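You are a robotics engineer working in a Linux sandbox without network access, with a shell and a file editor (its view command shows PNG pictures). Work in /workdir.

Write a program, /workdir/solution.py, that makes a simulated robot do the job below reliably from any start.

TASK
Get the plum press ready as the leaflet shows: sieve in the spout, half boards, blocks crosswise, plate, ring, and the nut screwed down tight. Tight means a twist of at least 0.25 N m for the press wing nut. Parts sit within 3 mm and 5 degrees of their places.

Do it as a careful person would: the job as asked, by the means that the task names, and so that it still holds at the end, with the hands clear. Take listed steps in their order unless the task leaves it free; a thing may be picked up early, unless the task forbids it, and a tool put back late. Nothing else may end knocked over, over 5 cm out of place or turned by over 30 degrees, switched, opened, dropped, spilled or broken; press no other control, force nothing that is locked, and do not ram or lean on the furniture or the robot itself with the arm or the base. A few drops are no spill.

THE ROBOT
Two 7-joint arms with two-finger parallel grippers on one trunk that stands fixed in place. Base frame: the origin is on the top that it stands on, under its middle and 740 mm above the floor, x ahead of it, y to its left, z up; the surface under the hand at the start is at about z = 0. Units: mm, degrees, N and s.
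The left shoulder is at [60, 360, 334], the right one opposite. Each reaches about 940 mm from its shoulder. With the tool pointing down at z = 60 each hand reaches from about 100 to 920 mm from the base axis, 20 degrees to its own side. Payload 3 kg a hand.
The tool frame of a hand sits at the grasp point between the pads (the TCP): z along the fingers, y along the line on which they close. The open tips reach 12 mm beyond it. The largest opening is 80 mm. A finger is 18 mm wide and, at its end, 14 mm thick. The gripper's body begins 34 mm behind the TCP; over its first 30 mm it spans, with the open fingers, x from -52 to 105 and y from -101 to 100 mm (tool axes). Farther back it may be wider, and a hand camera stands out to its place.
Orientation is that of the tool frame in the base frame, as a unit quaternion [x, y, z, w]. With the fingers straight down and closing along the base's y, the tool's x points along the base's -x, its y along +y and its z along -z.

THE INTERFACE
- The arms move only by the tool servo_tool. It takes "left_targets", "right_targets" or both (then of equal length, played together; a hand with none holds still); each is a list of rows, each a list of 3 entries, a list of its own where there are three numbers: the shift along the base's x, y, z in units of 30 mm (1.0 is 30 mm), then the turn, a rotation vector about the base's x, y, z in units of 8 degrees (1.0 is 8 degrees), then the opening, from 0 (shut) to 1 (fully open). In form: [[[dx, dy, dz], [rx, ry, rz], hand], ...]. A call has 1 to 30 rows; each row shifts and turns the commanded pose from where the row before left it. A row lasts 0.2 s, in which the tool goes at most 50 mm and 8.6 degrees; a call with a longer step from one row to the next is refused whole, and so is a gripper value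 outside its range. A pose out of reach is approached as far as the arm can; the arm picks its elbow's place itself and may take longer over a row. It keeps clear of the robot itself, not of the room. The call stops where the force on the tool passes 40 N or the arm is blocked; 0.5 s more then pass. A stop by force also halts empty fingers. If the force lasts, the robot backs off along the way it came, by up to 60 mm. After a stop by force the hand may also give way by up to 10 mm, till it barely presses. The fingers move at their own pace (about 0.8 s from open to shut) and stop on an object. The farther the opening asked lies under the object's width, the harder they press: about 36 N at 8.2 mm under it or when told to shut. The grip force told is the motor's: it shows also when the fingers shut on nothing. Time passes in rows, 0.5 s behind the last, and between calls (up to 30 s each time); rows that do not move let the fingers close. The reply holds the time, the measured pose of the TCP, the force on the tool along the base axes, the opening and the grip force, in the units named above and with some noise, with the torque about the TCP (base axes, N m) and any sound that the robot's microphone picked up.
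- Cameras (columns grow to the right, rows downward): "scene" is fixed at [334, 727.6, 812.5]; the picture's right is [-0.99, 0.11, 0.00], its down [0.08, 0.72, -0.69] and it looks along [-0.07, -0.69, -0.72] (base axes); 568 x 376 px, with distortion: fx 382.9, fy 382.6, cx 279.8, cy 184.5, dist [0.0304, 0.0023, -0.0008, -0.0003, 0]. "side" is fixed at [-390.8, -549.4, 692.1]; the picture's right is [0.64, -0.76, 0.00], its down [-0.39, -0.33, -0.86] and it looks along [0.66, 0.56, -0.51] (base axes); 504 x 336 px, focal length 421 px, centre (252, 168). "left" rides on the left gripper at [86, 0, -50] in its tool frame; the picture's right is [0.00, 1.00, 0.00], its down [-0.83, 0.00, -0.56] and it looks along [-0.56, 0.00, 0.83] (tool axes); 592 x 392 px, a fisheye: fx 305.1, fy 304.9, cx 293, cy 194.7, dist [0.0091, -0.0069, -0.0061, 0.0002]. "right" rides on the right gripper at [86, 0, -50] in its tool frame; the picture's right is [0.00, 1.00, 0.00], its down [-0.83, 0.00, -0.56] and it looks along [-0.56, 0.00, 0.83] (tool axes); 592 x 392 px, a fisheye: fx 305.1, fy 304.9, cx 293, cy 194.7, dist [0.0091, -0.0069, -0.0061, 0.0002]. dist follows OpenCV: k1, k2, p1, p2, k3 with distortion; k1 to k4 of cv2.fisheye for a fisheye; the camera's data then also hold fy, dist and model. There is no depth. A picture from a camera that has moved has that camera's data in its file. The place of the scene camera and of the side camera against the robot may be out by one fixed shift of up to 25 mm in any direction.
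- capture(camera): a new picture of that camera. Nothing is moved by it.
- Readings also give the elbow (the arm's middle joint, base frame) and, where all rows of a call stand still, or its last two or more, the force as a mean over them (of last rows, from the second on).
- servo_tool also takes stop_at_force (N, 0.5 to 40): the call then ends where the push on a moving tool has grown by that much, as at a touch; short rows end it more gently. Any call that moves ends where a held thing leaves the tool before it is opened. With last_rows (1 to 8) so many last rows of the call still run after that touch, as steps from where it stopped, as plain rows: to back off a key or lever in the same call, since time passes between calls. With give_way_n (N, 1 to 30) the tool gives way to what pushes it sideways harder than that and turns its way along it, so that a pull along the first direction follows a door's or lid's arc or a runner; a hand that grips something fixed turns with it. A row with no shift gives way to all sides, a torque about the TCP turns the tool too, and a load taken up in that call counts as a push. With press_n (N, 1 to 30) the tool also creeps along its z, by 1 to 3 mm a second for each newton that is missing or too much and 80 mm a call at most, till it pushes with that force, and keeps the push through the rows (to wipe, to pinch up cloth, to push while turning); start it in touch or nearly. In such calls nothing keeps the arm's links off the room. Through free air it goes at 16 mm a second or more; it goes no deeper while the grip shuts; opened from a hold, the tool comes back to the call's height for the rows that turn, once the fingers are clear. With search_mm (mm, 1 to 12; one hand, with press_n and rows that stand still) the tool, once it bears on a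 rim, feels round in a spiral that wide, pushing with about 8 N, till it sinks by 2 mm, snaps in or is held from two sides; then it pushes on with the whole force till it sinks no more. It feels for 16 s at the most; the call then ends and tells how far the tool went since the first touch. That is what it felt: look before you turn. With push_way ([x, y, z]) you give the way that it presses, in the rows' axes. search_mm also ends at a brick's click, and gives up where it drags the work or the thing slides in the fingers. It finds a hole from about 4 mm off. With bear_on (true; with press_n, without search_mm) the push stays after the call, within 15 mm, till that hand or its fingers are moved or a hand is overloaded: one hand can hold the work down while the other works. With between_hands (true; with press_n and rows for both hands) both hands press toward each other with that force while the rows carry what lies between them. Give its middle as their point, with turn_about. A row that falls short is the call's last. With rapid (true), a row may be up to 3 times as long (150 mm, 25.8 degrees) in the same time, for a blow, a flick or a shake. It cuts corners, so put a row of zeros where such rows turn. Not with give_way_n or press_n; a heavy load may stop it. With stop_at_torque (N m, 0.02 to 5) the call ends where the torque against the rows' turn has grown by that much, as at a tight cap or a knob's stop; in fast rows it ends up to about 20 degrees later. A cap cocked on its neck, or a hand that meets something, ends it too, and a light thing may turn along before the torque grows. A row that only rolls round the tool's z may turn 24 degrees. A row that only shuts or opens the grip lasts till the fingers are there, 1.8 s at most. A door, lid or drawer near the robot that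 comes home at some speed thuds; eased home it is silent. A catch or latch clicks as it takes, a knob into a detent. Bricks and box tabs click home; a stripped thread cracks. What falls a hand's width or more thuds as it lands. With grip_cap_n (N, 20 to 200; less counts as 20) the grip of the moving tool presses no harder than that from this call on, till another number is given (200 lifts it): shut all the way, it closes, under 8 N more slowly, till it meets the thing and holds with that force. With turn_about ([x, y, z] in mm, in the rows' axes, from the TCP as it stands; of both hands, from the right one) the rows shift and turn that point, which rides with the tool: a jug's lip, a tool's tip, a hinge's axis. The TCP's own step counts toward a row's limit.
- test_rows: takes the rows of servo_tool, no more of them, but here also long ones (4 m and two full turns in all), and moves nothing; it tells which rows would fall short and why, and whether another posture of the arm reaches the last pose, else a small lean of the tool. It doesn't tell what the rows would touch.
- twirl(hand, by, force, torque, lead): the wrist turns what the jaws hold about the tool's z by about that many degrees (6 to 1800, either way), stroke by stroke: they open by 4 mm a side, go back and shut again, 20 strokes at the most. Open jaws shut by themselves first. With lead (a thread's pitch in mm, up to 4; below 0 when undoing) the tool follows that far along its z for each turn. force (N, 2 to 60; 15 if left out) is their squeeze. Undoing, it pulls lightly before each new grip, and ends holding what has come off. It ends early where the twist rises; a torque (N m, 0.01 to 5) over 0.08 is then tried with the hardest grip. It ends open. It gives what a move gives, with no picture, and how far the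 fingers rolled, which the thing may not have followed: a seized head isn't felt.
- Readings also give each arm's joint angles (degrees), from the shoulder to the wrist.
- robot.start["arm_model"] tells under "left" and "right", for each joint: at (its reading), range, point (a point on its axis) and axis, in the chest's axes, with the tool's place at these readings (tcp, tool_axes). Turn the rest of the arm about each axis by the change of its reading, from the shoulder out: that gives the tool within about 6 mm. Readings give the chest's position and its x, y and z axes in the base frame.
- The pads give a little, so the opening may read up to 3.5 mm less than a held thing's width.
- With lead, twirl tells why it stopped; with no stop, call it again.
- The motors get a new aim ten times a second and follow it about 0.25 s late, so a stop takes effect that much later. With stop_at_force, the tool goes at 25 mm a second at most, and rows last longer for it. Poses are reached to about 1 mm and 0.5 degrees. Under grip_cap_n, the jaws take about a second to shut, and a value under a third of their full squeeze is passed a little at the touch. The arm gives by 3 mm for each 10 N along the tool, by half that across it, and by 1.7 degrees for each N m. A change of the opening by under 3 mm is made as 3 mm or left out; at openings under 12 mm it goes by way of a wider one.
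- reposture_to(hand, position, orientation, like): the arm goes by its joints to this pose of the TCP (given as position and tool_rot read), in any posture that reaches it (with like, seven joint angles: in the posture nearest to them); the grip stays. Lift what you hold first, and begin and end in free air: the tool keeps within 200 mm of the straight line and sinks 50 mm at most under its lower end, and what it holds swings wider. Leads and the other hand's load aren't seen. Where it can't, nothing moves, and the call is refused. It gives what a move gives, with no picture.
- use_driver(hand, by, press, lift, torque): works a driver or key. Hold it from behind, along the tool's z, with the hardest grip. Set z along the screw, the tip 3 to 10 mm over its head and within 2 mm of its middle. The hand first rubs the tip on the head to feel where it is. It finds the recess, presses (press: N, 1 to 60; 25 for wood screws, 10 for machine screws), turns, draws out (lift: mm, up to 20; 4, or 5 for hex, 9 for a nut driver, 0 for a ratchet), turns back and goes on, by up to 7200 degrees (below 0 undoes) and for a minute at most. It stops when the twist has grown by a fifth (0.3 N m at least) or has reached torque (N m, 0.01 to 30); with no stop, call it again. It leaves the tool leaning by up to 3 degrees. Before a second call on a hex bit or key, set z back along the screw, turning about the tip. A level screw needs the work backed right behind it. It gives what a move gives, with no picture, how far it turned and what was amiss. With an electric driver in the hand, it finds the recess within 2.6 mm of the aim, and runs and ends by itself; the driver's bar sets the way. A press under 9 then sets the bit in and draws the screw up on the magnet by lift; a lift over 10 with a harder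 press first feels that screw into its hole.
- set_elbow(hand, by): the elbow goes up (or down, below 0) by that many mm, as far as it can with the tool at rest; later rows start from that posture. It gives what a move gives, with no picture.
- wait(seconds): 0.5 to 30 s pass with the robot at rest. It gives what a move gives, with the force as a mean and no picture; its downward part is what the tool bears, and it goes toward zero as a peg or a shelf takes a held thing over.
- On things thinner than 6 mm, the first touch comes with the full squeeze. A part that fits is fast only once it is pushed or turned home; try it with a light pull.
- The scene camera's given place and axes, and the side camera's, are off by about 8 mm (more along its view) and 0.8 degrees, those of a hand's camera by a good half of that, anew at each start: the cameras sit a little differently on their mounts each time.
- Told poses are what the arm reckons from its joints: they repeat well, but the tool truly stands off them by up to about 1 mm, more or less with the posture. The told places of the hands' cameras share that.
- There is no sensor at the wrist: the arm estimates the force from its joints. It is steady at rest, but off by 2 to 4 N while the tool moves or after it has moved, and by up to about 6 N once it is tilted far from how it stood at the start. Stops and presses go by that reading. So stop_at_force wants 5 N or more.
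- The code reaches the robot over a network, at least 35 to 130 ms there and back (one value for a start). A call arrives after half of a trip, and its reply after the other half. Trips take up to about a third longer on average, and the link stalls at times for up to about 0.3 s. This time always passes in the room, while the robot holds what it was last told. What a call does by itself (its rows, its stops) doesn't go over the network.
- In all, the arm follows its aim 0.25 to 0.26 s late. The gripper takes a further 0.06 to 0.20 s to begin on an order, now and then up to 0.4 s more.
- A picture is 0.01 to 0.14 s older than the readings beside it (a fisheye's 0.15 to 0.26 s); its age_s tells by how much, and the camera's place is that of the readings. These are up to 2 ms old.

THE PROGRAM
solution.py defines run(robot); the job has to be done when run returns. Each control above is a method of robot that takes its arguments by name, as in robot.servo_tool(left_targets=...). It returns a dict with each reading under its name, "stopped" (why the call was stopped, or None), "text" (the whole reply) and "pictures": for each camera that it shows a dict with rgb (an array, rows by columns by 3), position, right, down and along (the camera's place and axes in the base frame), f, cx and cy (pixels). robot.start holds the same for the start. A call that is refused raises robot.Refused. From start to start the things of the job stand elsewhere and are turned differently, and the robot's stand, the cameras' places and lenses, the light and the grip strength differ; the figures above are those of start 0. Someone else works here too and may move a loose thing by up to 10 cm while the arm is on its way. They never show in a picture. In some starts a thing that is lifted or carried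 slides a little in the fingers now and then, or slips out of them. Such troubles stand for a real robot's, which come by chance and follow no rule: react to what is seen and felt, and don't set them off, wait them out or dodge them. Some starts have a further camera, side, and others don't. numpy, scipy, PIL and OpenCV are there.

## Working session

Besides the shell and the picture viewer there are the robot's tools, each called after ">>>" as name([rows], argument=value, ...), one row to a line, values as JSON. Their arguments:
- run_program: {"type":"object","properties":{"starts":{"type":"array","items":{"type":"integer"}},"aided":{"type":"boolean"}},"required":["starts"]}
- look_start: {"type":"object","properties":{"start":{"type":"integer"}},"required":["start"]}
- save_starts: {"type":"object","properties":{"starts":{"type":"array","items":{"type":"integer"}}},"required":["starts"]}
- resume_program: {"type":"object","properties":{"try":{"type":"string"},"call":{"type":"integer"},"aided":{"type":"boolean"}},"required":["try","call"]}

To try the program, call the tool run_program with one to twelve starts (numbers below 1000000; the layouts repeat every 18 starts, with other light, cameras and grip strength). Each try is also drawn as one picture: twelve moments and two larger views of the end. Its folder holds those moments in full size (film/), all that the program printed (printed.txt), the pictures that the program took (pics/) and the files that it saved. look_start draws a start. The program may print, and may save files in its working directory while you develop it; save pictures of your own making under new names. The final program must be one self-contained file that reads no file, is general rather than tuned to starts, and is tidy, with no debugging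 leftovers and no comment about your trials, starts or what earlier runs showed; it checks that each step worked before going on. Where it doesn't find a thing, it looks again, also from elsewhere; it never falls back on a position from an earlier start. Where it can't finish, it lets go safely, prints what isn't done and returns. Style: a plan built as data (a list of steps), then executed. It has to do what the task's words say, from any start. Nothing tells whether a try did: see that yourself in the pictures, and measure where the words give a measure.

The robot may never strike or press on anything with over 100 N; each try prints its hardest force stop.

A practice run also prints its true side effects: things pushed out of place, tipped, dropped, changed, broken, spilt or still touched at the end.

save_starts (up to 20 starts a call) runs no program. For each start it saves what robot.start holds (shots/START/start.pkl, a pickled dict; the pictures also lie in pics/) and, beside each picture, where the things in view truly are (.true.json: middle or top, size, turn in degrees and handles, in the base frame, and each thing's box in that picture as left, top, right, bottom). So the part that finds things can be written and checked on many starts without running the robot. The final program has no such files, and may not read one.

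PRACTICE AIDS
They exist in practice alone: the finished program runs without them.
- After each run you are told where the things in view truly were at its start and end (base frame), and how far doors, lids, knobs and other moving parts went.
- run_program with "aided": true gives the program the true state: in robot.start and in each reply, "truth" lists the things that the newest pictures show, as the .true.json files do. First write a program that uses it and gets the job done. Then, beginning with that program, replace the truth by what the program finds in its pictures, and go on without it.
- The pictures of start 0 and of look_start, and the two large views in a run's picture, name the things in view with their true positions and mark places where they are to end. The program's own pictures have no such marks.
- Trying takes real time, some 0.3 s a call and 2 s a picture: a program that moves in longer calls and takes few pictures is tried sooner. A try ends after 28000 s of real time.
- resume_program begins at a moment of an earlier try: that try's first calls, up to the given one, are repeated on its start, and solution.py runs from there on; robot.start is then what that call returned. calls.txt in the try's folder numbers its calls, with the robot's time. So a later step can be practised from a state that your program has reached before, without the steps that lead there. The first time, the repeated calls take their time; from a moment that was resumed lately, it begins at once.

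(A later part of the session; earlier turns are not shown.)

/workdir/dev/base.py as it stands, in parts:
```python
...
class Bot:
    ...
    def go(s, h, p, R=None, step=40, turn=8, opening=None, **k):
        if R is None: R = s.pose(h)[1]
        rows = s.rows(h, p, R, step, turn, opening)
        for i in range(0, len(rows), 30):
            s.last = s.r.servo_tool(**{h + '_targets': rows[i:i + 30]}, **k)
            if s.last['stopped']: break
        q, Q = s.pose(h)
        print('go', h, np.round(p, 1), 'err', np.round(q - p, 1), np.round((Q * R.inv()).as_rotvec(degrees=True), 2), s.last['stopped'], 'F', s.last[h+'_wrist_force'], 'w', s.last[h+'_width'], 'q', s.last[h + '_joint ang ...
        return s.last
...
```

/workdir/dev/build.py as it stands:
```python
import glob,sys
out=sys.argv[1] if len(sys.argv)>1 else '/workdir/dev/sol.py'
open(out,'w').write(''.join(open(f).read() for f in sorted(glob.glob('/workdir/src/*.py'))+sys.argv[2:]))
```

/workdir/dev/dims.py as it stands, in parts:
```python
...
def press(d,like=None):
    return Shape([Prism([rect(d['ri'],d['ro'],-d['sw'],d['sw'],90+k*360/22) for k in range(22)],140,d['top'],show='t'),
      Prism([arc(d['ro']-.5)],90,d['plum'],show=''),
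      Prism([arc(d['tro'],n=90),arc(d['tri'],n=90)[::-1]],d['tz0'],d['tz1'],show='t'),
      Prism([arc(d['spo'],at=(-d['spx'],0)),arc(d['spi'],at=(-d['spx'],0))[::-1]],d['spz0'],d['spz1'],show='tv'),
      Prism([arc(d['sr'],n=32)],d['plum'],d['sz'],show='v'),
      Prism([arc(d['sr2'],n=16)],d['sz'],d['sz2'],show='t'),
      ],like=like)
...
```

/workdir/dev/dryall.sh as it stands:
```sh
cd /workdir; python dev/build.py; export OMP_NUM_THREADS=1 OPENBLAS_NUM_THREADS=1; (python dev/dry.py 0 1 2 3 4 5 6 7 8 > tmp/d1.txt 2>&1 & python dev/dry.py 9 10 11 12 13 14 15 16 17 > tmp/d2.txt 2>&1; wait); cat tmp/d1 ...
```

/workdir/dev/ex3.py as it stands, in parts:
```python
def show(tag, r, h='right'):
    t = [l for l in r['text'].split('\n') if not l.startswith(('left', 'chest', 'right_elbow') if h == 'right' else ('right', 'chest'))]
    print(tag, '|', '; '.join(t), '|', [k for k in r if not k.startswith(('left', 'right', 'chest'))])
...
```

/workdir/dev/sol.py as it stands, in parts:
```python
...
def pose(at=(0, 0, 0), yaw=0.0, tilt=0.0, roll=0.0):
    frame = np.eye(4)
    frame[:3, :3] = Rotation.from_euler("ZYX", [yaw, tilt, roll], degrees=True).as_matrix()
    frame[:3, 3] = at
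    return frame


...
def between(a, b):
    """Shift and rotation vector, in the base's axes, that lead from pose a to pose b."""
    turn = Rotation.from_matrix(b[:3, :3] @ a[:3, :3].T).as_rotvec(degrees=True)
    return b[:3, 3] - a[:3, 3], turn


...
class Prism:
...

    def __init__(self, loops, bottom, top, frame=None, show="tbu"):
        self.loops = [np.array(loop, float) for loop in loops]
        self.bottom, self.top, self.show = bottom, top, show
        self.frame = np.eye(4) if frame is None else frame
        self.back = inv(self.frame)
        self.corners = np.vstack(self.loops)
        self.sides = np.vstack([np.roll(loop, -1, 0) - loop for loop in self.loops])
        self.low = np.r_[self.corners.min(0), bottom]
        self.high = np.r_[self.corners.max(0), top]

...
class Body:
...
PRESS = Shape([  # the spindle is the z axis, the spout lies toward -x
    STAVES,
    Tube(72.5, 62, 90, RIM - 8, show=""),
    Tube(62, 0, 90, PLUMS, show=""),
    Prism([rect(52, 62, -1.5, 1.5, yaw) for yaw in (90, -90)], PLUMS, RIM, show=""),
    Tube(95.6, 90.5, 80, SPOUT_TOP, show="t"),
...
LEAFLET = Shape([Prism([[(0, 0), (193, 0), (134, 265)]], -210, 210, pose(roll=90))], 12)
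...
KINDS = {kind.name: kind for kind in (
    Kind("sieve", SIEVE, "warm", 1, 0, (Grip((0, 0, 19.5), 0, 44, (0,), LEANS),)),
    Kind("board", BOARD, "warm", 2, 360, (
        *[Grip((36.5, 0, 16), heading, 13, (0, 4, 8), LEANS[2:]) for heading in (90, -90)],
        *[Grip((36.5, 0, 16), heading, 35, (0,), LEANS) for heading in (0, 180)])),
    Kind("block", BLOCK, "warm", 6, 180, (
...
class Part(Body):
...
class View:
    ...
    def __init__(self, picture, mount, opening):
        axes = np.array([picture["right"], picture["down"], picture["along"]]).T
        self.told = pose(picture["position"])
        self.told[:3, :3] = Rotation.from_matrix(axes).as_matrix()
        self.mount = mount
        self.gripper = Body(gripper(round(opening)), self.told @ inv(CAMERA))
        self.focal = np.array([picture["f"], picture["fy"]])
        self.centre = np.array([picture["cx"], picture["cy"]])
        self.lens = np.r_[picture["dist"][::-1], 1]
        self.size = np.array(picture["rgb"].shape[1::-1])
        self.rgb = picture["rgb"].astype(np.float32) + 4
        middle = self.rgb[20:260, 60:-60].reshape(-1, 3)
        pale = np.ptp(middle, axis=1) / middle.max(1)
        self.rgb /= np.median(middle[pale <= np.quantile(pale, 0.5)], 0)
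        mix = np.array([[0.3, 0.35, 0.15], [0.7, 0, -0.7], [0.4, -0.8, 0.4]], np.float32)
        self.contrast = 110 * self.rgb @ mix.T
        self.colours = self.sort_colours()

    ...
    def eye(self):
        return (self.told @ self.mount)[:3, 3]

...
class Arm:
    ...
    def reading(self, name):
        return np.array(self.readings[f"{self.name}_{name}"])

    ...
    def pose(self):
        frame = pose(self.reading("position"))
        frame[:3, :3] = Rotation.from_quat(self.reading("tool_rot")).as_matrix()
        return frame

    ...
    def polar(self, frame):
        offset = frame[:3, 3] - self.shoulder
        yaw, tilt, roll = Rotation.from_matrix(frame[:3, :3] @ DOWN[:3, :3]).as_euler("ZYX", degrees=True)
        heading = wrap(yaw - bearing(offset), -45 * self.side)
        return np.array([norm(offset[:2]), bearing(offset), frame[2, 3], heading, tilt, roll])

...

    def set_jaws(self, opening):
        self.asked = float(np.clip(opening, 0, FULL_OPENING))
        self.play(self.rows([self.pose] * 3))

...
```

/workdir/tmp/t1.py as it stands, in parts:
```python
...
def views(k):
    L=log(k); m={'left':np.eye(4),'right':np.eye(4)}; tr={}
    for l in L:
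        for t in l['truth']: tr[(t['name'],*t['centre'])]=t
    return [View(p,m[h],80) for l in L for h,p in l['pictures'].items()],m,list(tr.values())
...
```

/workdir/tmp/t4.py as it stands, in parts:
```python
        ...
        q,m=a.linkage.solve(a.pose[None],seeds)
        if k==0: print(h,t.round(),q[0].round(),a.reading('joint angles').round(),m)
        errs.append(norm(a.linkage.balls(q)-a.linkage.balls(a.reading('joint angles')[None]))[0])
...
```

```bash
cd /workdir; sed -i '201,270d' src/e_task.py; bash dev/dryall.sh; cat > dev/debug.py <<'E'


# ======== development logging
import time as _time, pickle as _pickle, traceback as _tb
np.set_printoptions(precision=1, suppress=True, linewidth=200)
_LOG = []; _J = []; _N = [0]; _ST = []
def _say(*a):
    t = _J[0].arms[0].readings['t'] if _J else 0
    _LOG.append(f'[{_N[0]} {t:.0f}] ' + ' '.join(str(x) for x in a))
    open('debug.txt', 'w').write('\n'.join(_LOG) + '\n')
def _six(a, b): return np.r_[between(a, b)]
def _wrap(cls, name, show):
    f = getattr(cls, name)
    def g(*a, **k):
        r = f(*a, **k); show(r, *a, **k); return r
    setattr(cls, name, g)
_settle = settle
def settle(views, body, slack, sweep, hiders=(), about=None, calibrate=False):
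    p0 = body.pose; f = _settle(views, body, slack, sweep, hiders, about, calibrate)
    nm = body.kind.name if hasattr(body, 'kind') else 'press' if body.shape is PRESS else 'leaflet'
    if slack[0] != 8:
        _say('   fit', nm, 'in hand' if about is not None else '', f'{f:.2f}', 'moved', _six(p0, body.pose), 'at', body.pose[:3, 3], np.r_[between(np.eye(4), views[0].mount)] if calibrate else '', 'pic', getattr(views[0], 'n', 0))
        _ST.append((getattr(views[0], 'n', 0), nm, p0, body.pose, f, views[0].mount.copy()))
    return f
def _lk(r, arm): r.n = _N[0]; _PIC.append((_N[0], arm.name, arm.width))
_PIC = []
_wrap(Arm, 'look', _lk)
_wrap(Arm, 'travel', lambda r, arm, goal, *a: _say('  travel', arm.name, arm.polar(goal).round(), 'err', _six(goal, arm.pose), 'q', arm.reading('joint angles').round()))
_wrap(Arm, 'slide', lambda r, arm, goal, *a, **k: (k or r) and _say('  slide', arm.name, 'err', _six(goal, arm.pose), 'F', arm.reading('wrist_force'), 'w', arm.width, r))
_wrap(Arm, 'set_jaws', lambda r, arm, o: _say('  jaws', round(o, 1), '->', arm.width))
_wrap(Arm, 'reaches', lambda r, arm, *a: r or _say('  NOT REACHED', _LAST[0]['text'][-200:]))
_wrap(Job, '__init__', lambda r, job, *a: _J.append(job))
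_eo = error_of
def error_of(part, goal):
    r = _eo(part, goal); _say('  ERROR', part.kind.name, np.round(r, 1), _six(goal, part.pose)[:3]); return r
_LAST = [None]
class _Robot:
    def __init__(s, r): s.r = r
    def __getattr__(s, n):
        f = getattr(s.r, n)
        if n in ('start', 'Refused'): return f
        def g(**k):
            _N[0] += 1; r = _LAST[0] = f(**k)
            if r.get('sound') or 'sound' in r.get('text', '') or 'hear' in r.get('text', ''): _say('  SOUND', [l for l in r['text'].split('\n') if 'sound' in l or 'hear' in l])
            if n == 'twirl': _say('  twirl', k, {x: r[x] for x in r if x in ('stopped', 'fingers rolled', 'strokes') or x.startswith(k['hand']) and x.split('_')[1] in ('position', 'torque', 'width', 'wrist')}, r['text'][:300].split('\n')[0])
            return r
        return g
def _state(job):
    return dict(press=job.press.pose, leaflet=job.leaflet and job.leaflet.pose, mounts=[a.mount for a in job.arms], active=job.active.name, asked=[a.asked for a in job.arms],
                loose=[(p.kind.name, p.pose) for p in job.loose], placed=[(p.kind.name, p.pose) for p in job.placed])
_STATES = []
def _mark(name):
    f = getattr(Job, name)
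    def g(job, step):
        if job.press: _STATES.append((_N[0], step.title, _state(job)))
        _say('STEP', step.title)
        try: return f(job, step)
        except Exception as e: _say('SETBACK', repr(e)); raise
    setattr(Job, name, g)
for _n in {s.action for s in PLAN}: _mark(_n)
_run = run
RESUME = None
def run(robot):
    global PLAN
    if RESUME:
        n, title, s = _pickle.loads(RESUME); _N[0] = n
        PLAN = PLAN[[x.title for x in PLAN].index(title):]
        def init(r, job, *a):
            job.press = Body(PRESS, s['press']); job.leaflet = Body(LEAFLET, s['leaflet'])
            for a, m, o in zip(job.arms, s['mounts'], s['asked']): a.mount[:] = m; a.asked = o
            job.active = [a for a in job.arms if a.name == s['active']][0]
            job.loose, job.placed = [[Part(KINDS[k].shape, p, KINDS[k]) for k, p in s[w]] for w in ('loose', 'placed')]
        _wrap(Job, '__init__', init)
    try: _run(_Robot(robot))
    finally: _say('END cpu', round(_time.process_time())); _pickle.dump((_ST, _STATES, _PIC), open('debug.pkl', 'wb'))
E
python dev/build.py solution.py dev/debug.py
```

```text
0 359 27 sie:r r280 h-64 t38>h94 | boa:l r588 h-18 t38>h-37 | boa:l r537 h6 t20>h28 | !!the board | boa:r r385 h-59 t38>h29 | blo:l r316 h13 t38>h56 | blo:l r195 h25 t38>h51 | blo:l r339 h22 t30>h-35 | blo:l r235 h31 t45>h-28 | blo:r r575 h96 t45>h-51 | blo:r r531 h-24 t52 o14>h-34 | pla:r r175 h-7 t45>h19 | rin:r r203 h-7 t30>h4 | nut:r r503 h-18 t10>h34
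1 245 26 sie:r r626 h-33 t30>h79 | boa:r r442 h-52 t45>h-57 | boa:r r387 h-62 t20>h50 | !!the board | boa:r r351 h-40 t38>h26 | blo:l r176 h-33 t45>h38 | blo:l r365 h-19 t20>h30 | blo:l r368 h2 t20>h-54 | blo:l r244 h38 t38>h-47 | blo:l r333 h124 t38 o14>h18 | !!no block is within reach | !!no block is within reach | !!no block is within reach
2 344 25 sie:r r468 h-14 t30>h80 | boa:r r202 h-26 t45>h-52 | boa:r r363 h-48 t45>h120 | blo:l r327 h13 t38>h56 | blo:l r391 h14 t20>h52 | blo:l r170 h54 t52>h-34 | blo:l r203 h57 t38>h-28 | blo:r r473 h117 t20>h-51 | blo:l r398 h64 t45 o14>h71 | pla:r r186 h-24 t45>h19 | rin:r r285 h2 t30>h4 | nut:r r482 h-49 t20>h34
3 354 22 sie:r r420 h4 t30>h90 | boa:r r192 h-0 t45>h-43 | boa:l r632 h-53 t45>h-39 | !!the board | boa:l r243 h50 t45>h-121 | blo:l r322 h35 t38>h55 | blo:l r460 h27 t38>h51 | blo:l r348 h48 t30>h-36 | blo:l r249 h34 t38>h-30 | blo:l r188 h28 t45>h55 | blo:r r503 h83 t38>h-47 | pla:r r235 h22 t38>h14 | rin:r r321 h1 t30>h-1 | nut:r r476 h-34 t30>h44
4 239 24 sie:r r466 h13 t20>h83 | boa:r r421 h-43 t45>h-51 | boa:r r309 h-3 t20>h83 | !!the board | boa:r r341 h-96 t38>h31 | blo:l r223 h11 t38>h48 | blo:l r389 h21 t20>h42 | blo:l r250 h-36 t38>h-44 | blo:l r426 h13 t20>h-37 | blo:l r281 h51 t52>h46 | !!no block is within reach | !!no block is within reach | !!no block is within reach
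5 359 20 sie:r r370 h-41 t30>h86 | boa:l r604 h-22 t38>h-41 | boa:l r498 h-13 t20>h9 | !!the board | boa:r r263 h-95 t45>h35 | blo:l r332 h23 t38>h52 | blo:l r351 h21 t38>h47 | blo:l r203 h11 t45>h-40 | blo:l r259 h32 t20>h-34 | blo:r r477 h99 t30>h-46 | blo:l r431 h47 t30>h46 | pla:r r167 h4 t45>h9 | rin:r r312 h5 t30>h-6 | nut:r r475 h-28 t30>h39
6 365 40 sie:r r334 h-6 t38>h79 | boa:l r399 h-33 t38>h-56 | boa:r r437 h-113 t45>h26 | blo:l r361 h-12 t38>h38 | blo:l r204 h-10 t45>h30 | blo:l r390 h-11 t20>h-54 | blo:l r274 h-60 t38>h-47 | !!no block is within reach | blo:r r768 h92 t45>h119 | blo:r r706 h-82 t-20 o14>h103 | !!the block | blo:r r467 h-50 t20>h-60 | pla:r r216 h-40 t45>h15 | rin:r r268 h2 t30>h-0 | nut:r r497 h65 t10>h30
7 250 27 sie:r r430 h17 t20>h79 | boa:r r540 h-52 t45>h-57 | boa:r r396 h-134 t45>h26 | blo:l r368 h-2 t38>h38 | blo:l r350 h-3 t38>h30 | blo:l r212 h-11 t52>h-52 | blo:r r731 h93 t20>h14 | !!the block | blo:r r340 h12 t38>h26 | blo:l r383 h29 t30 o24>h-103 | !!no block is within reach | !!no block is within reach | !!no block is within reach
8 330 15 sie:r r492 h-48 t38>h89 | boa:r r280 h-54 t45>h-43 | boa:r r194 h-51 t38>h129 | blo:l r458 h61 t38>h55 | blo:l r335 h46 t38>h50 | blo:l r394 h17 t20>h-37 | blo:l r253 h2 t38>h-31 | blo:l r229 h41 t38>h54 | blo:r r450 h82 t20>h-48 | pla:r r175 h7 t45>h13 | rin:r r368 h-33 t20>h-2 | nut:r r445 h-16 t20>h43
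9 345 31 sie:r r322 h-88 t38>h89 | boa:r r174 h-2 t38>h46 | boa:r r266 h-127 t38>h-27 | !!the board | boa:r r406 h-27 t38>h39 | blo:l r366 h-10 t38>h55 | blo:l r231 h43 t38>h50 | blo:l r227 h46 t45>h-36 | blo:l r376 h16 t20>h-31 | blo:l r405 h51 t45>h54 | blo:r r498 h99 t30>h-47 | pla:r r228 h5 t38>h13 | rin:r r401 h2 t20>h-2 | nut:r r531 h-17 t30>h43
10 353 22 sie:r r409 h-52 t30>h86 | boa:l r574 h-7 t45>h-41 | boa:l r522 h-12 t20>h3 | !!the board | boa:r r332 h-87 t38>h35 | blo:l r245 h18 t38>h51 | blo:l r382 h19 t20>h46 | blo:l r388 h20 t30>h-40 | blo:l r426 h34 t20>h-34 | blo:l r256 h28 t20>h51 | blo:r r528 h100 t38>h-51 | pla:r r163 h5 t45>h9 | rin:r r333 h-1 t20>h-6 | nut:r r579 h-29 t30>h39
11 56 7 sie:r r314 h-9 t45>h84 | boa:r r403 h-12 t45>h-32 | !!no board is within reach | !!no board is within reach | !!no board is within reach
12 335 14 sie:r r422 h57 t38>h89 | boa:r r260 h-51 t45>h-43 | boa:r r161 h-34 t45>h129 | blo:l r208 h14 t45>h55 | blo:l r252 h66 t45>h50 | blo:l r403 h51 t30>h-36 | blo:l r495 h18 t30>h-31 | blo:r r454 h93 t20>h-41 | blo:r r537 h88 t45>h-47 | pla:r r239 h5 t38>h13 | rin:r r417 h-25 t20>h-2 | nut:r r408 h-88 t45>h43
13 360 23 sie:r r459 h-33 t38>h90 | boa:l r657 h-3 t38>h-38 | boa:l r609 h-14 t20>h10 | !!the board | boa:r r249 h-89 t45>h39 | blo:l r285 h-2 t38>h55 | blo:l r193 h25 t38>h51 | blo:l r395 h31 t20>h-36 | blo:l r302 h54 t45>h-30 | blo:l r443 h52 t20 o14>h-101 | blo:r r503 h12 t52 o24>h-10 | pla:r r226 h11 t38>h14 | rin:r r342 h6 t20>h-1 | nut:r r442 h6 t30>h44
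14 202 20 sie:r r521 h51 t20>h80 | boa:r r424 h-41 t45>h-57 | boa:r r383 h-92 t45>h117 | blo:l r346 h-34 t38>h38 | blo:l r191 h-18 t45>h30 | blo:l r428 h-7 t20>h-54 | blo:l r457 h45 t30>h-47 | !!no block is within reach | !!no block is within reach | !!no block is within reach
15 362 21 sie:r r424 h-58 t30>h79 | boa:r r306 h-25 t38>h-52 | boa:l r528 h-0 t38>h35 | !!the board | boa:r r306 h-63 t38>h29 | blo:l r239 h6 t38>h56 | blo:l r352 h59 t38>h52 | blo:r r518 h85 t20>h36 | blo:r r690 h100 t0>h28 | blo:l r333 h22 t30>h56 | blo:r r610 h-54 t38>h-54 | pla:r r151 h1 t45>h19 | rin:r r293 h27 t30>h4 | nut:r r407 h-10 t38>h34
16 384 35 sie:r r357 h40 t20>h80 | boa:l r587 h-5 t38>h-37 | boa:l r509 h-32 t20>h79 | !!the board | boa:l r337 h-99 t38>h-29 | blo:l r267 h-14 t38>h56 | blo:l r405 h30 t38>h52 | blo:l r354 h24 t30>h-35 | blo:l r180 h57 t45>h-28 | blo:l r233 h61 t30 o14>h-32 | !!the block | blo:l r320 h-11 t30>h56 | blo:l r287 h-106 t20>h52 | pla:r r150 h-12 t45>h19 | rin:r r232 h14 t30>h4 | nut:r r415 h-18 t30>h34
17 321 17 sie:r r518 h-26 t38>h89 | boa:r r196 h-15 t38>h-44 | boa:r r323 h-129 t38>h38 | blo:l r385 h57 t38>h54 | blo:l r284 h13 t38>h50 | blo:l r459 h49 t38>h-37 | blo:l r248 h31 t38>h-31 | blo:l r176 h42 t52>h52 | blo:l r325 h-120 t38 o14>h28 | pla:r r217 h18 t45>h13 | rin:r r307 h11 t30>h-2 | nut:r r426 h-78 t45>h43
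```

```bash
cd /workdir && ls -la src dev && wc -l src/* && cat src/a_geometry.py src/b_shapes.py
```

```text
dev:
total 156
drwxr-xr-x 2 agent agent  4096 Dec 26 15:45 .
drwxr-xr-x 9 agent agent  4096 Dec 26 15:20 ..
-rw-r--r-- 1 agent agent  1925 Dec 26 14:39 base.py
-rw-r--r-- 1 agent agent   184 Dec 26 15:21 build.py
-rw-r--r-- 1 agent agent  1995 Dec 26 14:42 cam.py
-rw-r--r-- 1 agent agent  4184 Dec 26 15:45 debug.py
-rw-r--r-- 1 agent agent  2742 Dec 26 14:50 dims.py
-rw-r--r-- 1 agent agent  3350 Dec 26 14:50 dims2.py
-rw-r--r-- 1 agent agent  2204 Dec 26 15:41 dry.py
-rw-r--r-- 1 agent agent   236 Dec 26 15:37 dryall.sh
-rw-r--r-- 1 agent agent  6148 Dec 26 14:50 edge.py
-rw-r--r-- 1 agent agent  1551 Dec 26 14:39 ex1.py
-rw-r--r-- 1 agent agent  1829 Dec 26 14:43 ex2.py
-rw-r--r-- 1 agent agent  2602 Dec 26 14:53 ex3.py
-rw-r--r-- 1 agent agent   985 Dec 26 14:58 ex4.py
-rw-r--r-- 1 agent agent   924 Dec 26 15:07 ex5.py
-rw-r--r-- 1 agent agent  1753 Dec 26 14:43 kin.py
-rw-r--r-- 1 agent agent   323 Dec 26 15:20 logs.py
-rw-r--r-- 1 agent agent   656 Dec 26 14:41 mont.py
-rw-r--r-- 1 agent agent   311 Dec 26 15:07 press_tab.py
-rw-r--r-- 1 agent agent 53578 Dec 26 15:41 sol.py
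-rw-r--r-- 1 agent agent   988 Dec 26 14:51 v1.py
-rw-r--r-- 1 agent agent   430 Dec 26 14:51 v2.py
-rw-r--r-- 1 agent agent  1339 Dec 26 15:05 v3.py

src:
total 72
drwxr-xr-x 2 agent agent  4096 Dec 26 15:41 .
drwxr-xr-x 9 agent agent  4096 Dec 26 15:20 ..
-rw-r--r-- 1 agent agent  8414 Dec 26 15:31 a_geometry.py
-rw-r--r-- 1 agent agent  4624 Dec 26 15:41 b_shapes.py
-rw-r--r-- 1 agent agent 11694 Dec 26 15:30 c_vision.py
-rw-r--r-- 1 agent agent 11463 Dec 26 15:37 d_motion.py
-rw-r--r-- 1 agent agent 17383 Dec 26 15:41 e_task.py
  215 src/a_geometry.py
  113 src/b_shapes.py
  230 src/c_vision.py
  228 src/d_motion.py
  381 src/e_task.py
 1167 total
"""Gets the plum press ready: sieve, half boards, crossed blocks, plate, ring and a tight nut.

Everything is found with the hand cameras, by fitting the edges of solid models to the pictures.
The same models keep the hands clear of things.  Units: mm, degrees, N.  Poses are 4x4 matrices.
"""
from dataclasses import dataclass, field
from functools import lru_cache
from itertools import product

import cv2
import numpy as np
from scipy.spatial.transform import Rotation

# ---------------------------------------------------------------- geometry


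def pose(at=(0, 0, 0), yaw=0.0, tilt=0.0, roll=0.0):
    frame = np.eye(4)
    frame[:3, :3] = Rotation.from_euler("ZYX", [yaw, tilt, roll], degrees=True).as_matrix()
    frame[:3, 3] = at
    return frame


def twist(six):
    """The pose given by a shift and a rotation vector."""
    frame = np.eye(4)
    frame[:3, :3] = Rotation.from_rotvec(six[3:], degrees=True).as_matrix()
    frame[:3, 3] = six[:3]
    return frame


def between(a, b):
    """Shift and rotation vector, in the base's axes, that lead from pose a to pose b."""
    turn = Rotation.from_matrix(b[:3, :3] @ a[:3, :3].T).as_rotvec(degrees=True)
    return b[:3, 3] - a[:3, 3], turn


def shifted(frame, x=0.0, y=0.0, z=0.0):
    return pose((x, y, z)) @ frame


def put(frame, points):
    return points @ frame[:3, :3].T + frame[:3, 3]


def norm(v):
    return np.linalg.norm(v, axis=-1)


def unit(v):
    return v / (norm(v)[..., None] + 1e-12)


def bearing(v):
    return np.degrees(np.arctan2(v[1], v[0]))


def wrap(angle, middle=0.0):
    return (angle - middle + 180) % 360 - 180 + middle


def arc(radius, start, end, count):
    a = np.radians(np.linspace(start, end, count))
    return radius * np.c_[np.cos(a), np.sin(a)]


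def rect(x0, x1, y0, y1, yaw=0.0):
    return np.array([[x0, y0], [x1, y0], [x1, y1], [x0, y1]]) @ pose(yaw=yaw)[:2, :2].T


inv = np.linalg.inv
UP = np.array([0.0, 0.0, 1.0])
FAR = 60.0  # gaps wider than this are all alike


class Prism:
    """Closed outlines drawn out along z.  `show` names the edges that can be seen:
    t(op), b(ottom), u(pright)."""

    def __init__(self, loops, bottom, top, frame=None, show="tbu"):
        self.loops = [np.array(loop, float) for loop in loops]
        self.bottom, self.top, self.show = bottom, top, show
        self.frame = np.eye(4) if frame is None else frame
        self.back = inv(self.frame)
        self.corners = np.vstack(self.loops)
        self.sides = np.vstack([np.roll(loop, -1, 0) - loop for loop in self.loops])
        self.low = np.r_[self.corners.min(0), bottom]
        self.high = np.r_[self.corners.max(0), top]

    def crossings(self, start, way):
        """For rays in the plane: how far along each side is met, and whether it is met."""
        wx, wy = self.corners[:, 0] - start[:, :1], self.corners[:, 1] - start[:, 1:2]
        ex, ey = self.sides.T
        det = way[:, :1] * ey - way[:, 1:2] * ex + 1e-15
        on_side = (wx * way[:, 1:2] - wy * way[:, :1]) / det
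        return (wx * ey - wy * ex) / det, (on_side >= 0) & (on_side < 1)

    def hides(self, points, eye):
        points = put(self.back, points)
        way = put(self.back, eye) - points + 1e-7
        a, b = (self.low - points) / way, (self.high - points) / way
        enter = np.maximum(np.minimum(a, b).max(1) - 1e-6, 0)
        leave = np.minimum(np.maximum(a, b).min(1) + 1e-6, 1)
        hidden = leave > enter
        along, met = self.crossings(points[hidden], way[hidden])
        met &= along > enter[hidden, None]
        hidden[hidden] = (met.sum(1) % 2 == 1) | (met & (along < leave[hidden, None])).any(1)
        return hidden

    def flat_distance(self, xy):
        w = xy[:, None] - self.corners
        share = np.clip((w * self.sides).sum(2) / (self.sides ** 2).sum(1), 0, 1)
        along, met = self.crossings(xy, np.array([[0.8, 0.6001]]))
        inside = (met & (along > 0)).sum(1) % 2
        return norm(w - share[..., None] * self.sides).min(1) * (1 - 2 * inside)

    def distance(self, points, exact_within):
        """Signed distance; that of the bounding box where this is large anyway."""
        points = put(self.back, points)
        beyond = np.maximum(self.low - points, points - self.high)
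        gap = norm(np.maximum(beyond, 0))
        near = gap < exact_within
        both = np.c_[self.flat_distance(points[near, :2]), beyond[near, 2]]
        gap[near] = norm(np.maximum(both, 0)) + np.minimum(both.max(1), 0)
        return gap

    def edges(self, step):
        """Points on the edges: place, direction and the normals of the two faces."""
        def spread(length):
            count = max(1, round(length / step))
            return (np.arange(count) + 0.5) / count

        rows = []
        for loop in self.loops:
            sides = np.roll(loop, -1, 0) - loop
            way = np.c_[unit(sides), np.zeros(len(loop))]
            out = np.cross(way, UP)
            for i, corner in enumerate(loop):
                for mark, z, face in (("t", self.top, UP), ("b", self.bottom, -UP)):
                    if mark in self.show:
                        rows += [[[*(corner + s * sides[i]), z], way[i], out[i], face]
                                 for s in spread(norm(sides[i]))]
                if "u" in self.show and np.cross(way[i - 1], way[i])[2] > 0:
                    rows += [[[*corner, self.bottom + s * (self.top - self.bottom)], UP, out[i - 1], out[i]]
                             for s in spread(self.top - self.bottom)]
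        rows = np.array(rows, float).reshape(-1, 4, 3) @ self.frame[:3, :3].T
        rows[:, 0] += self.frame[:3, 3]
        return rows


class Tube(Prism):
    def __init__(self, radius, bore, bottom, top, at=(0, 0), show="tbu"):
        count = int(24 + 0.6 * radius)
        loops = [arc(radius, 0, 360, count)[:-1]] + [arc(bore, 360, 0, count)[:-1]] * (bore > 0)
        super().__init__(loops, bottom, top, pose((*at, 0)), show)
        self.radius, self.bore = radius, bore or -FAR

    def flat_distance(self, xy):
        return np.maximum(norm(xy) - self.radius, self.bore - norm(xy))


class Shape:
    """A solid made of prisms, with the points of its outer edges."""

    def __init__(self, prisms, step=3.0):
        self.prisms = prisms
        rows = np.vstack([prism.edges(step) for prism in prisms])
        rounded = (rows[:, 2] * rows[:, 3]).sum(1) > 0.9
        keep = np.ones(len(rows), bool)
        for a, b in ((1, 1), (1, -1), (-1, 1)):
            beside = rows[:, 0] + 0.3 * (a * rows[:, 2] + b * rows[:, 3])
            keep &= (self.distance(beside) > 0) | (rounded & (a != b))
        self.points, self.ways, self.face_a, self.face_b = rows[keep].transpose(1, 0, 2)
        self.rounded = rounded[keep]
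        hull = np.vstack([put(p.frame, np.array(list(product(*zip(p.low, p.high))))) for p in prisms])
        self.low, self.high = hull.min(0), hull.max(0)
        self.middle = (self.low + self.high) / 2

    def distance(self, points, exact_within=FAR):
        return np.min([prism.distance(points, exact_within) for prism in self.prisms], 0)

    def hides(self, points, eye):
        return np.any([prism.hides(points, eye) for prism in self.prisms], 0)

    def visible(self, eye):
        """Indices of the edge points that show from the eye."""
        to_eye = unit(eye - self.points)
        a, b = (to_eye * self.face_a).sum(1), (to_eye * self.face_b).sum(1)
        facing = np.where(self.rounded, a * b < 0, np.maximum(a, b) > 0)
        index = np.flatnonzero(facing & (np.abs((to_eye * self.ways).sum(1)) < 0.93))
        return index[~self.hides((self.points + 0.3 * (self.face_a + self.face_b))[index], eye)]


@dataclass(eq=False)
class Body:
    shape: Shape
    pose: np.ndarray

    @property
    def middle(self):
        return put(self.pose, self.shape.middle)

    def hides(self, points, eye):
        back = inv(self.pose)
        return self.shape.hides(put(back, points), put(back, eye))

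    def distance(self, points, radius=0.0):
        """The gaps between balls of this radius and the body; the wider ones are told short."""
        points = put(inv(self.pose), points)
        gap = norm(np.maximum(np.maximum(self.shape.low - points, points - self.shape.high), 0))
        near = gap < FAR + radius
        gap[near] = self.shape.distance(points[near], 30 + np.broadcast_to(radius, len(points))[near])
        return gap - radius


# ---------------------------------------------------------------- the things

SPOUT, SPOUT_TOP, RIM, PLUMS, SPINDLE_TOP = -116.8, 102.0, 174.3, 164.0, 280.6

STAVES = Prism([rect(62, 70.8, -7.15, 7.15, 90 + k * 360 / 22) for k in range(22)], 160, RIM, show="t")
PRESS = Shape([  # the spindle is the z axis, the spout lies toward -x
    STAVES,
    Tube(72.5, 62, 90, RIM - 8, show=""),
    Tube(62, 0, 90, PLUMS, show=""),
    Prism([rect(52, 62, -1.5, 1.5, yaw) for yaw in (90, -90)], PLUMS, RIM, show=""),
    Tube(95.6, 90.5, 80, SPOUT_TOP, show="t"),
    Tube(91, 0, 78, 90, show=""),
    Tube(24, 19.2, 65, SPOUT_TOP, (SPOUT, 0), "tu"),
    Tube(34, 0, 0, 52, (SPOUT, 0), ""),
    Tube(7, 0, PLUMS, SPINDLE_TOP - 3, show="u"),
    Tube(5, 0, SPINDLE_TOP - 3, SPINDLE_TOP, show="t"),
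    *[Prism([[(78, 80), (78, 60), (98, 12), (98, 0), (129, 0), (129, 16), (116, 20), (96, 80)]],
            -15, 15, pose(yaw=yaw, roll=90), "") for yaw in (0, 120, -120)],
])
LEAFLET = Shape([Prism([[(0, 0), (193, 0), (134, 265)]], -210, 210, pose(roll=90))], 12)
MAST = Shape([
    Tube(47, 0, 0, 115),
    Prism([rect(-80, 65, -30, 30)], 85, 115),
    Prism([rect(-20, 20, -20, 20)], 0, 800, pose((-10, 0, 100), tilt=-10)),
], 30)
ARM_FOOT = Shape([Tube(72, 0, 0, 420), Prism([rect(-150, 40, -98, 98)], 0, 20)], 30)

SIEVE = Shape([Tube(22, 14, 18, 29), Tube(15, 0, 0, 18, show="")], 2)
BOARD = Shape([
    Prism([np.vstack([arc(60, -87.1, 87.1, 40), arc(9, 70.5, -70.5, 7)])], 0, 14),
    Prism([rect(30, 43, -17.4, 17.4)], 14, 28),
])
BLOCK = Shape([Prism([[(-52, 0), (52, 0), (52, 22), (46, 22), (46, 17), (18, 17), (18, 22),
                       (-18, 22), (-18, 17), (-46, 17), (-46, 22), (-52, 22)]], -12, 12, pose(roll=90))])
PLATE = Shape([Tube(45, 8, 0, 7), Tube(18, 8, 7, 21)])
RING = Shape([Tube(17, 8.5, 0, 9)], 2)
NUT = Shape([Tube(15, 7.5, 0, 24), Prism([rect(13.5, 29, -4.75, 4.75, 90 * k) for k in range(4)], 8, 23)], 2)


@dataclass(frozen=True)
class Grip:
    """A way to take a part, in its frame: the jaws close across `heading` at `spot`, where
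    the lowest corner of the fingers comes to lie, or `along` further toward the heading."""
    spot: tuple
    heading: float
    width: float
    alongs: tuple
    tilts: tuple


@dataclass(frozen=True)
class Kind:
    name: str
    shape: Shape
    colour: str
    count: int
    period: int  # the turn about its own z after which it looks the same; 0 if it is round
    grips: tuple


LEANS = (0, 10, 20, 30, 38, 45)
KINDS = {kind.name: kind for kind in (
    Kind("sieve", SIEVE, "warm", 1, 0, (Grip((0, 0, 19.5), 0, 44, (0,), LEANS),)),
    Kind("board", BOARD, "warm", 2, 360, (
        *[Grip((36.5, 0, 16), heading, 13, (0, 4, 8), LEANS[2:]) for heading in (90, -90)],
        *[Grip((36.5, 0, 16), heading, 35, (0,), LEANS) for heading in (0, 180)])),
    Kind("block", BLOCK, "warm", 6, 180, (
        Grip((0, 0, 8), 0, 24, (0, 14, 22.5, 27), LEANS[2:]),
        Grip((0, 0, 8), 0, 24, (42,), (-20, 0, 20, 38, 52)))),
    Kind("plate", PLATE, "red", 1, 0, (Grip((0, 0, 8.5), 0, 36, (0,), LEANS),)),
    Kind("ring", RING, "warm", 1, 0, (Grip((0, 0, 1.5), 0, 34, (0,), LEANS[:4]),)),
    Kind("nut", NUT, "dark", 1, 90, (Grip((0, 0, 5), 0, 58, (0,), LEANS),)),
)}


@dataclass(eq=False)
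class Part(Body):
    kind: Kind
    fit: float = 0.0


# The gripper, in its tool frame.
DOWN = pose(tilt=180)
CAMERA = pose((86, 0, -50), yaw=90, roll=-34.24)


@lru_cache(maxsize=None)
def gripper(opening):
    w = opening / 2
    finger = [(w, 12), (w, -7), (w + 10, -22), (w + 10, -35), (w + 26, -35), (w + 26, -24), (w + 14, -6), (w + 14, 12)]
    return Shape([
        *[Prism([finger], -9, 9, pose(yaw=yaw, roll=90)) for yaw in (90, -90)],
        Prism([[(-19, -34), (-26, -100), (26, -100), (19, -34)]], -101, 101, pose(roll=90)),
    ], 4)


@lru_cache(maxsize=None)
def hand_balls(opening):
    """The hand with its camera and wrist as rows of x, y, z and radius."""
    def line(a, b, radius, count):
        return np.c_[np.linspace(a, b, count), np.full(count, radius)]

    fittings = Shape([Prism([rect(-52, -20, -18, 18)], -79, -44),
                      Prism([rect(-12.5, 12.5, -12.5, 12.5)], -29, -4, CAMERA)], 6)
    points = np.vstack([gripper(opening).points, fittings.points])
    return np.vstack([
        np.c_[points, np.zeros(len(points))],
        line((0, -82, -53), (0, 82, -53), 19, 15), line((0, -76, -80), (0, 76, -80), 25, 11),
        line((0, -70, -118), (0, 70, -118), 32, 8), line((0, 0, -150), (0, 0, -230), 48, 4),
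        line((-36, 0, -60), (-36, 0, -64), 16, 2), line((20, 0, -66), (95, 0, -64), 10, 9),
    ])
```

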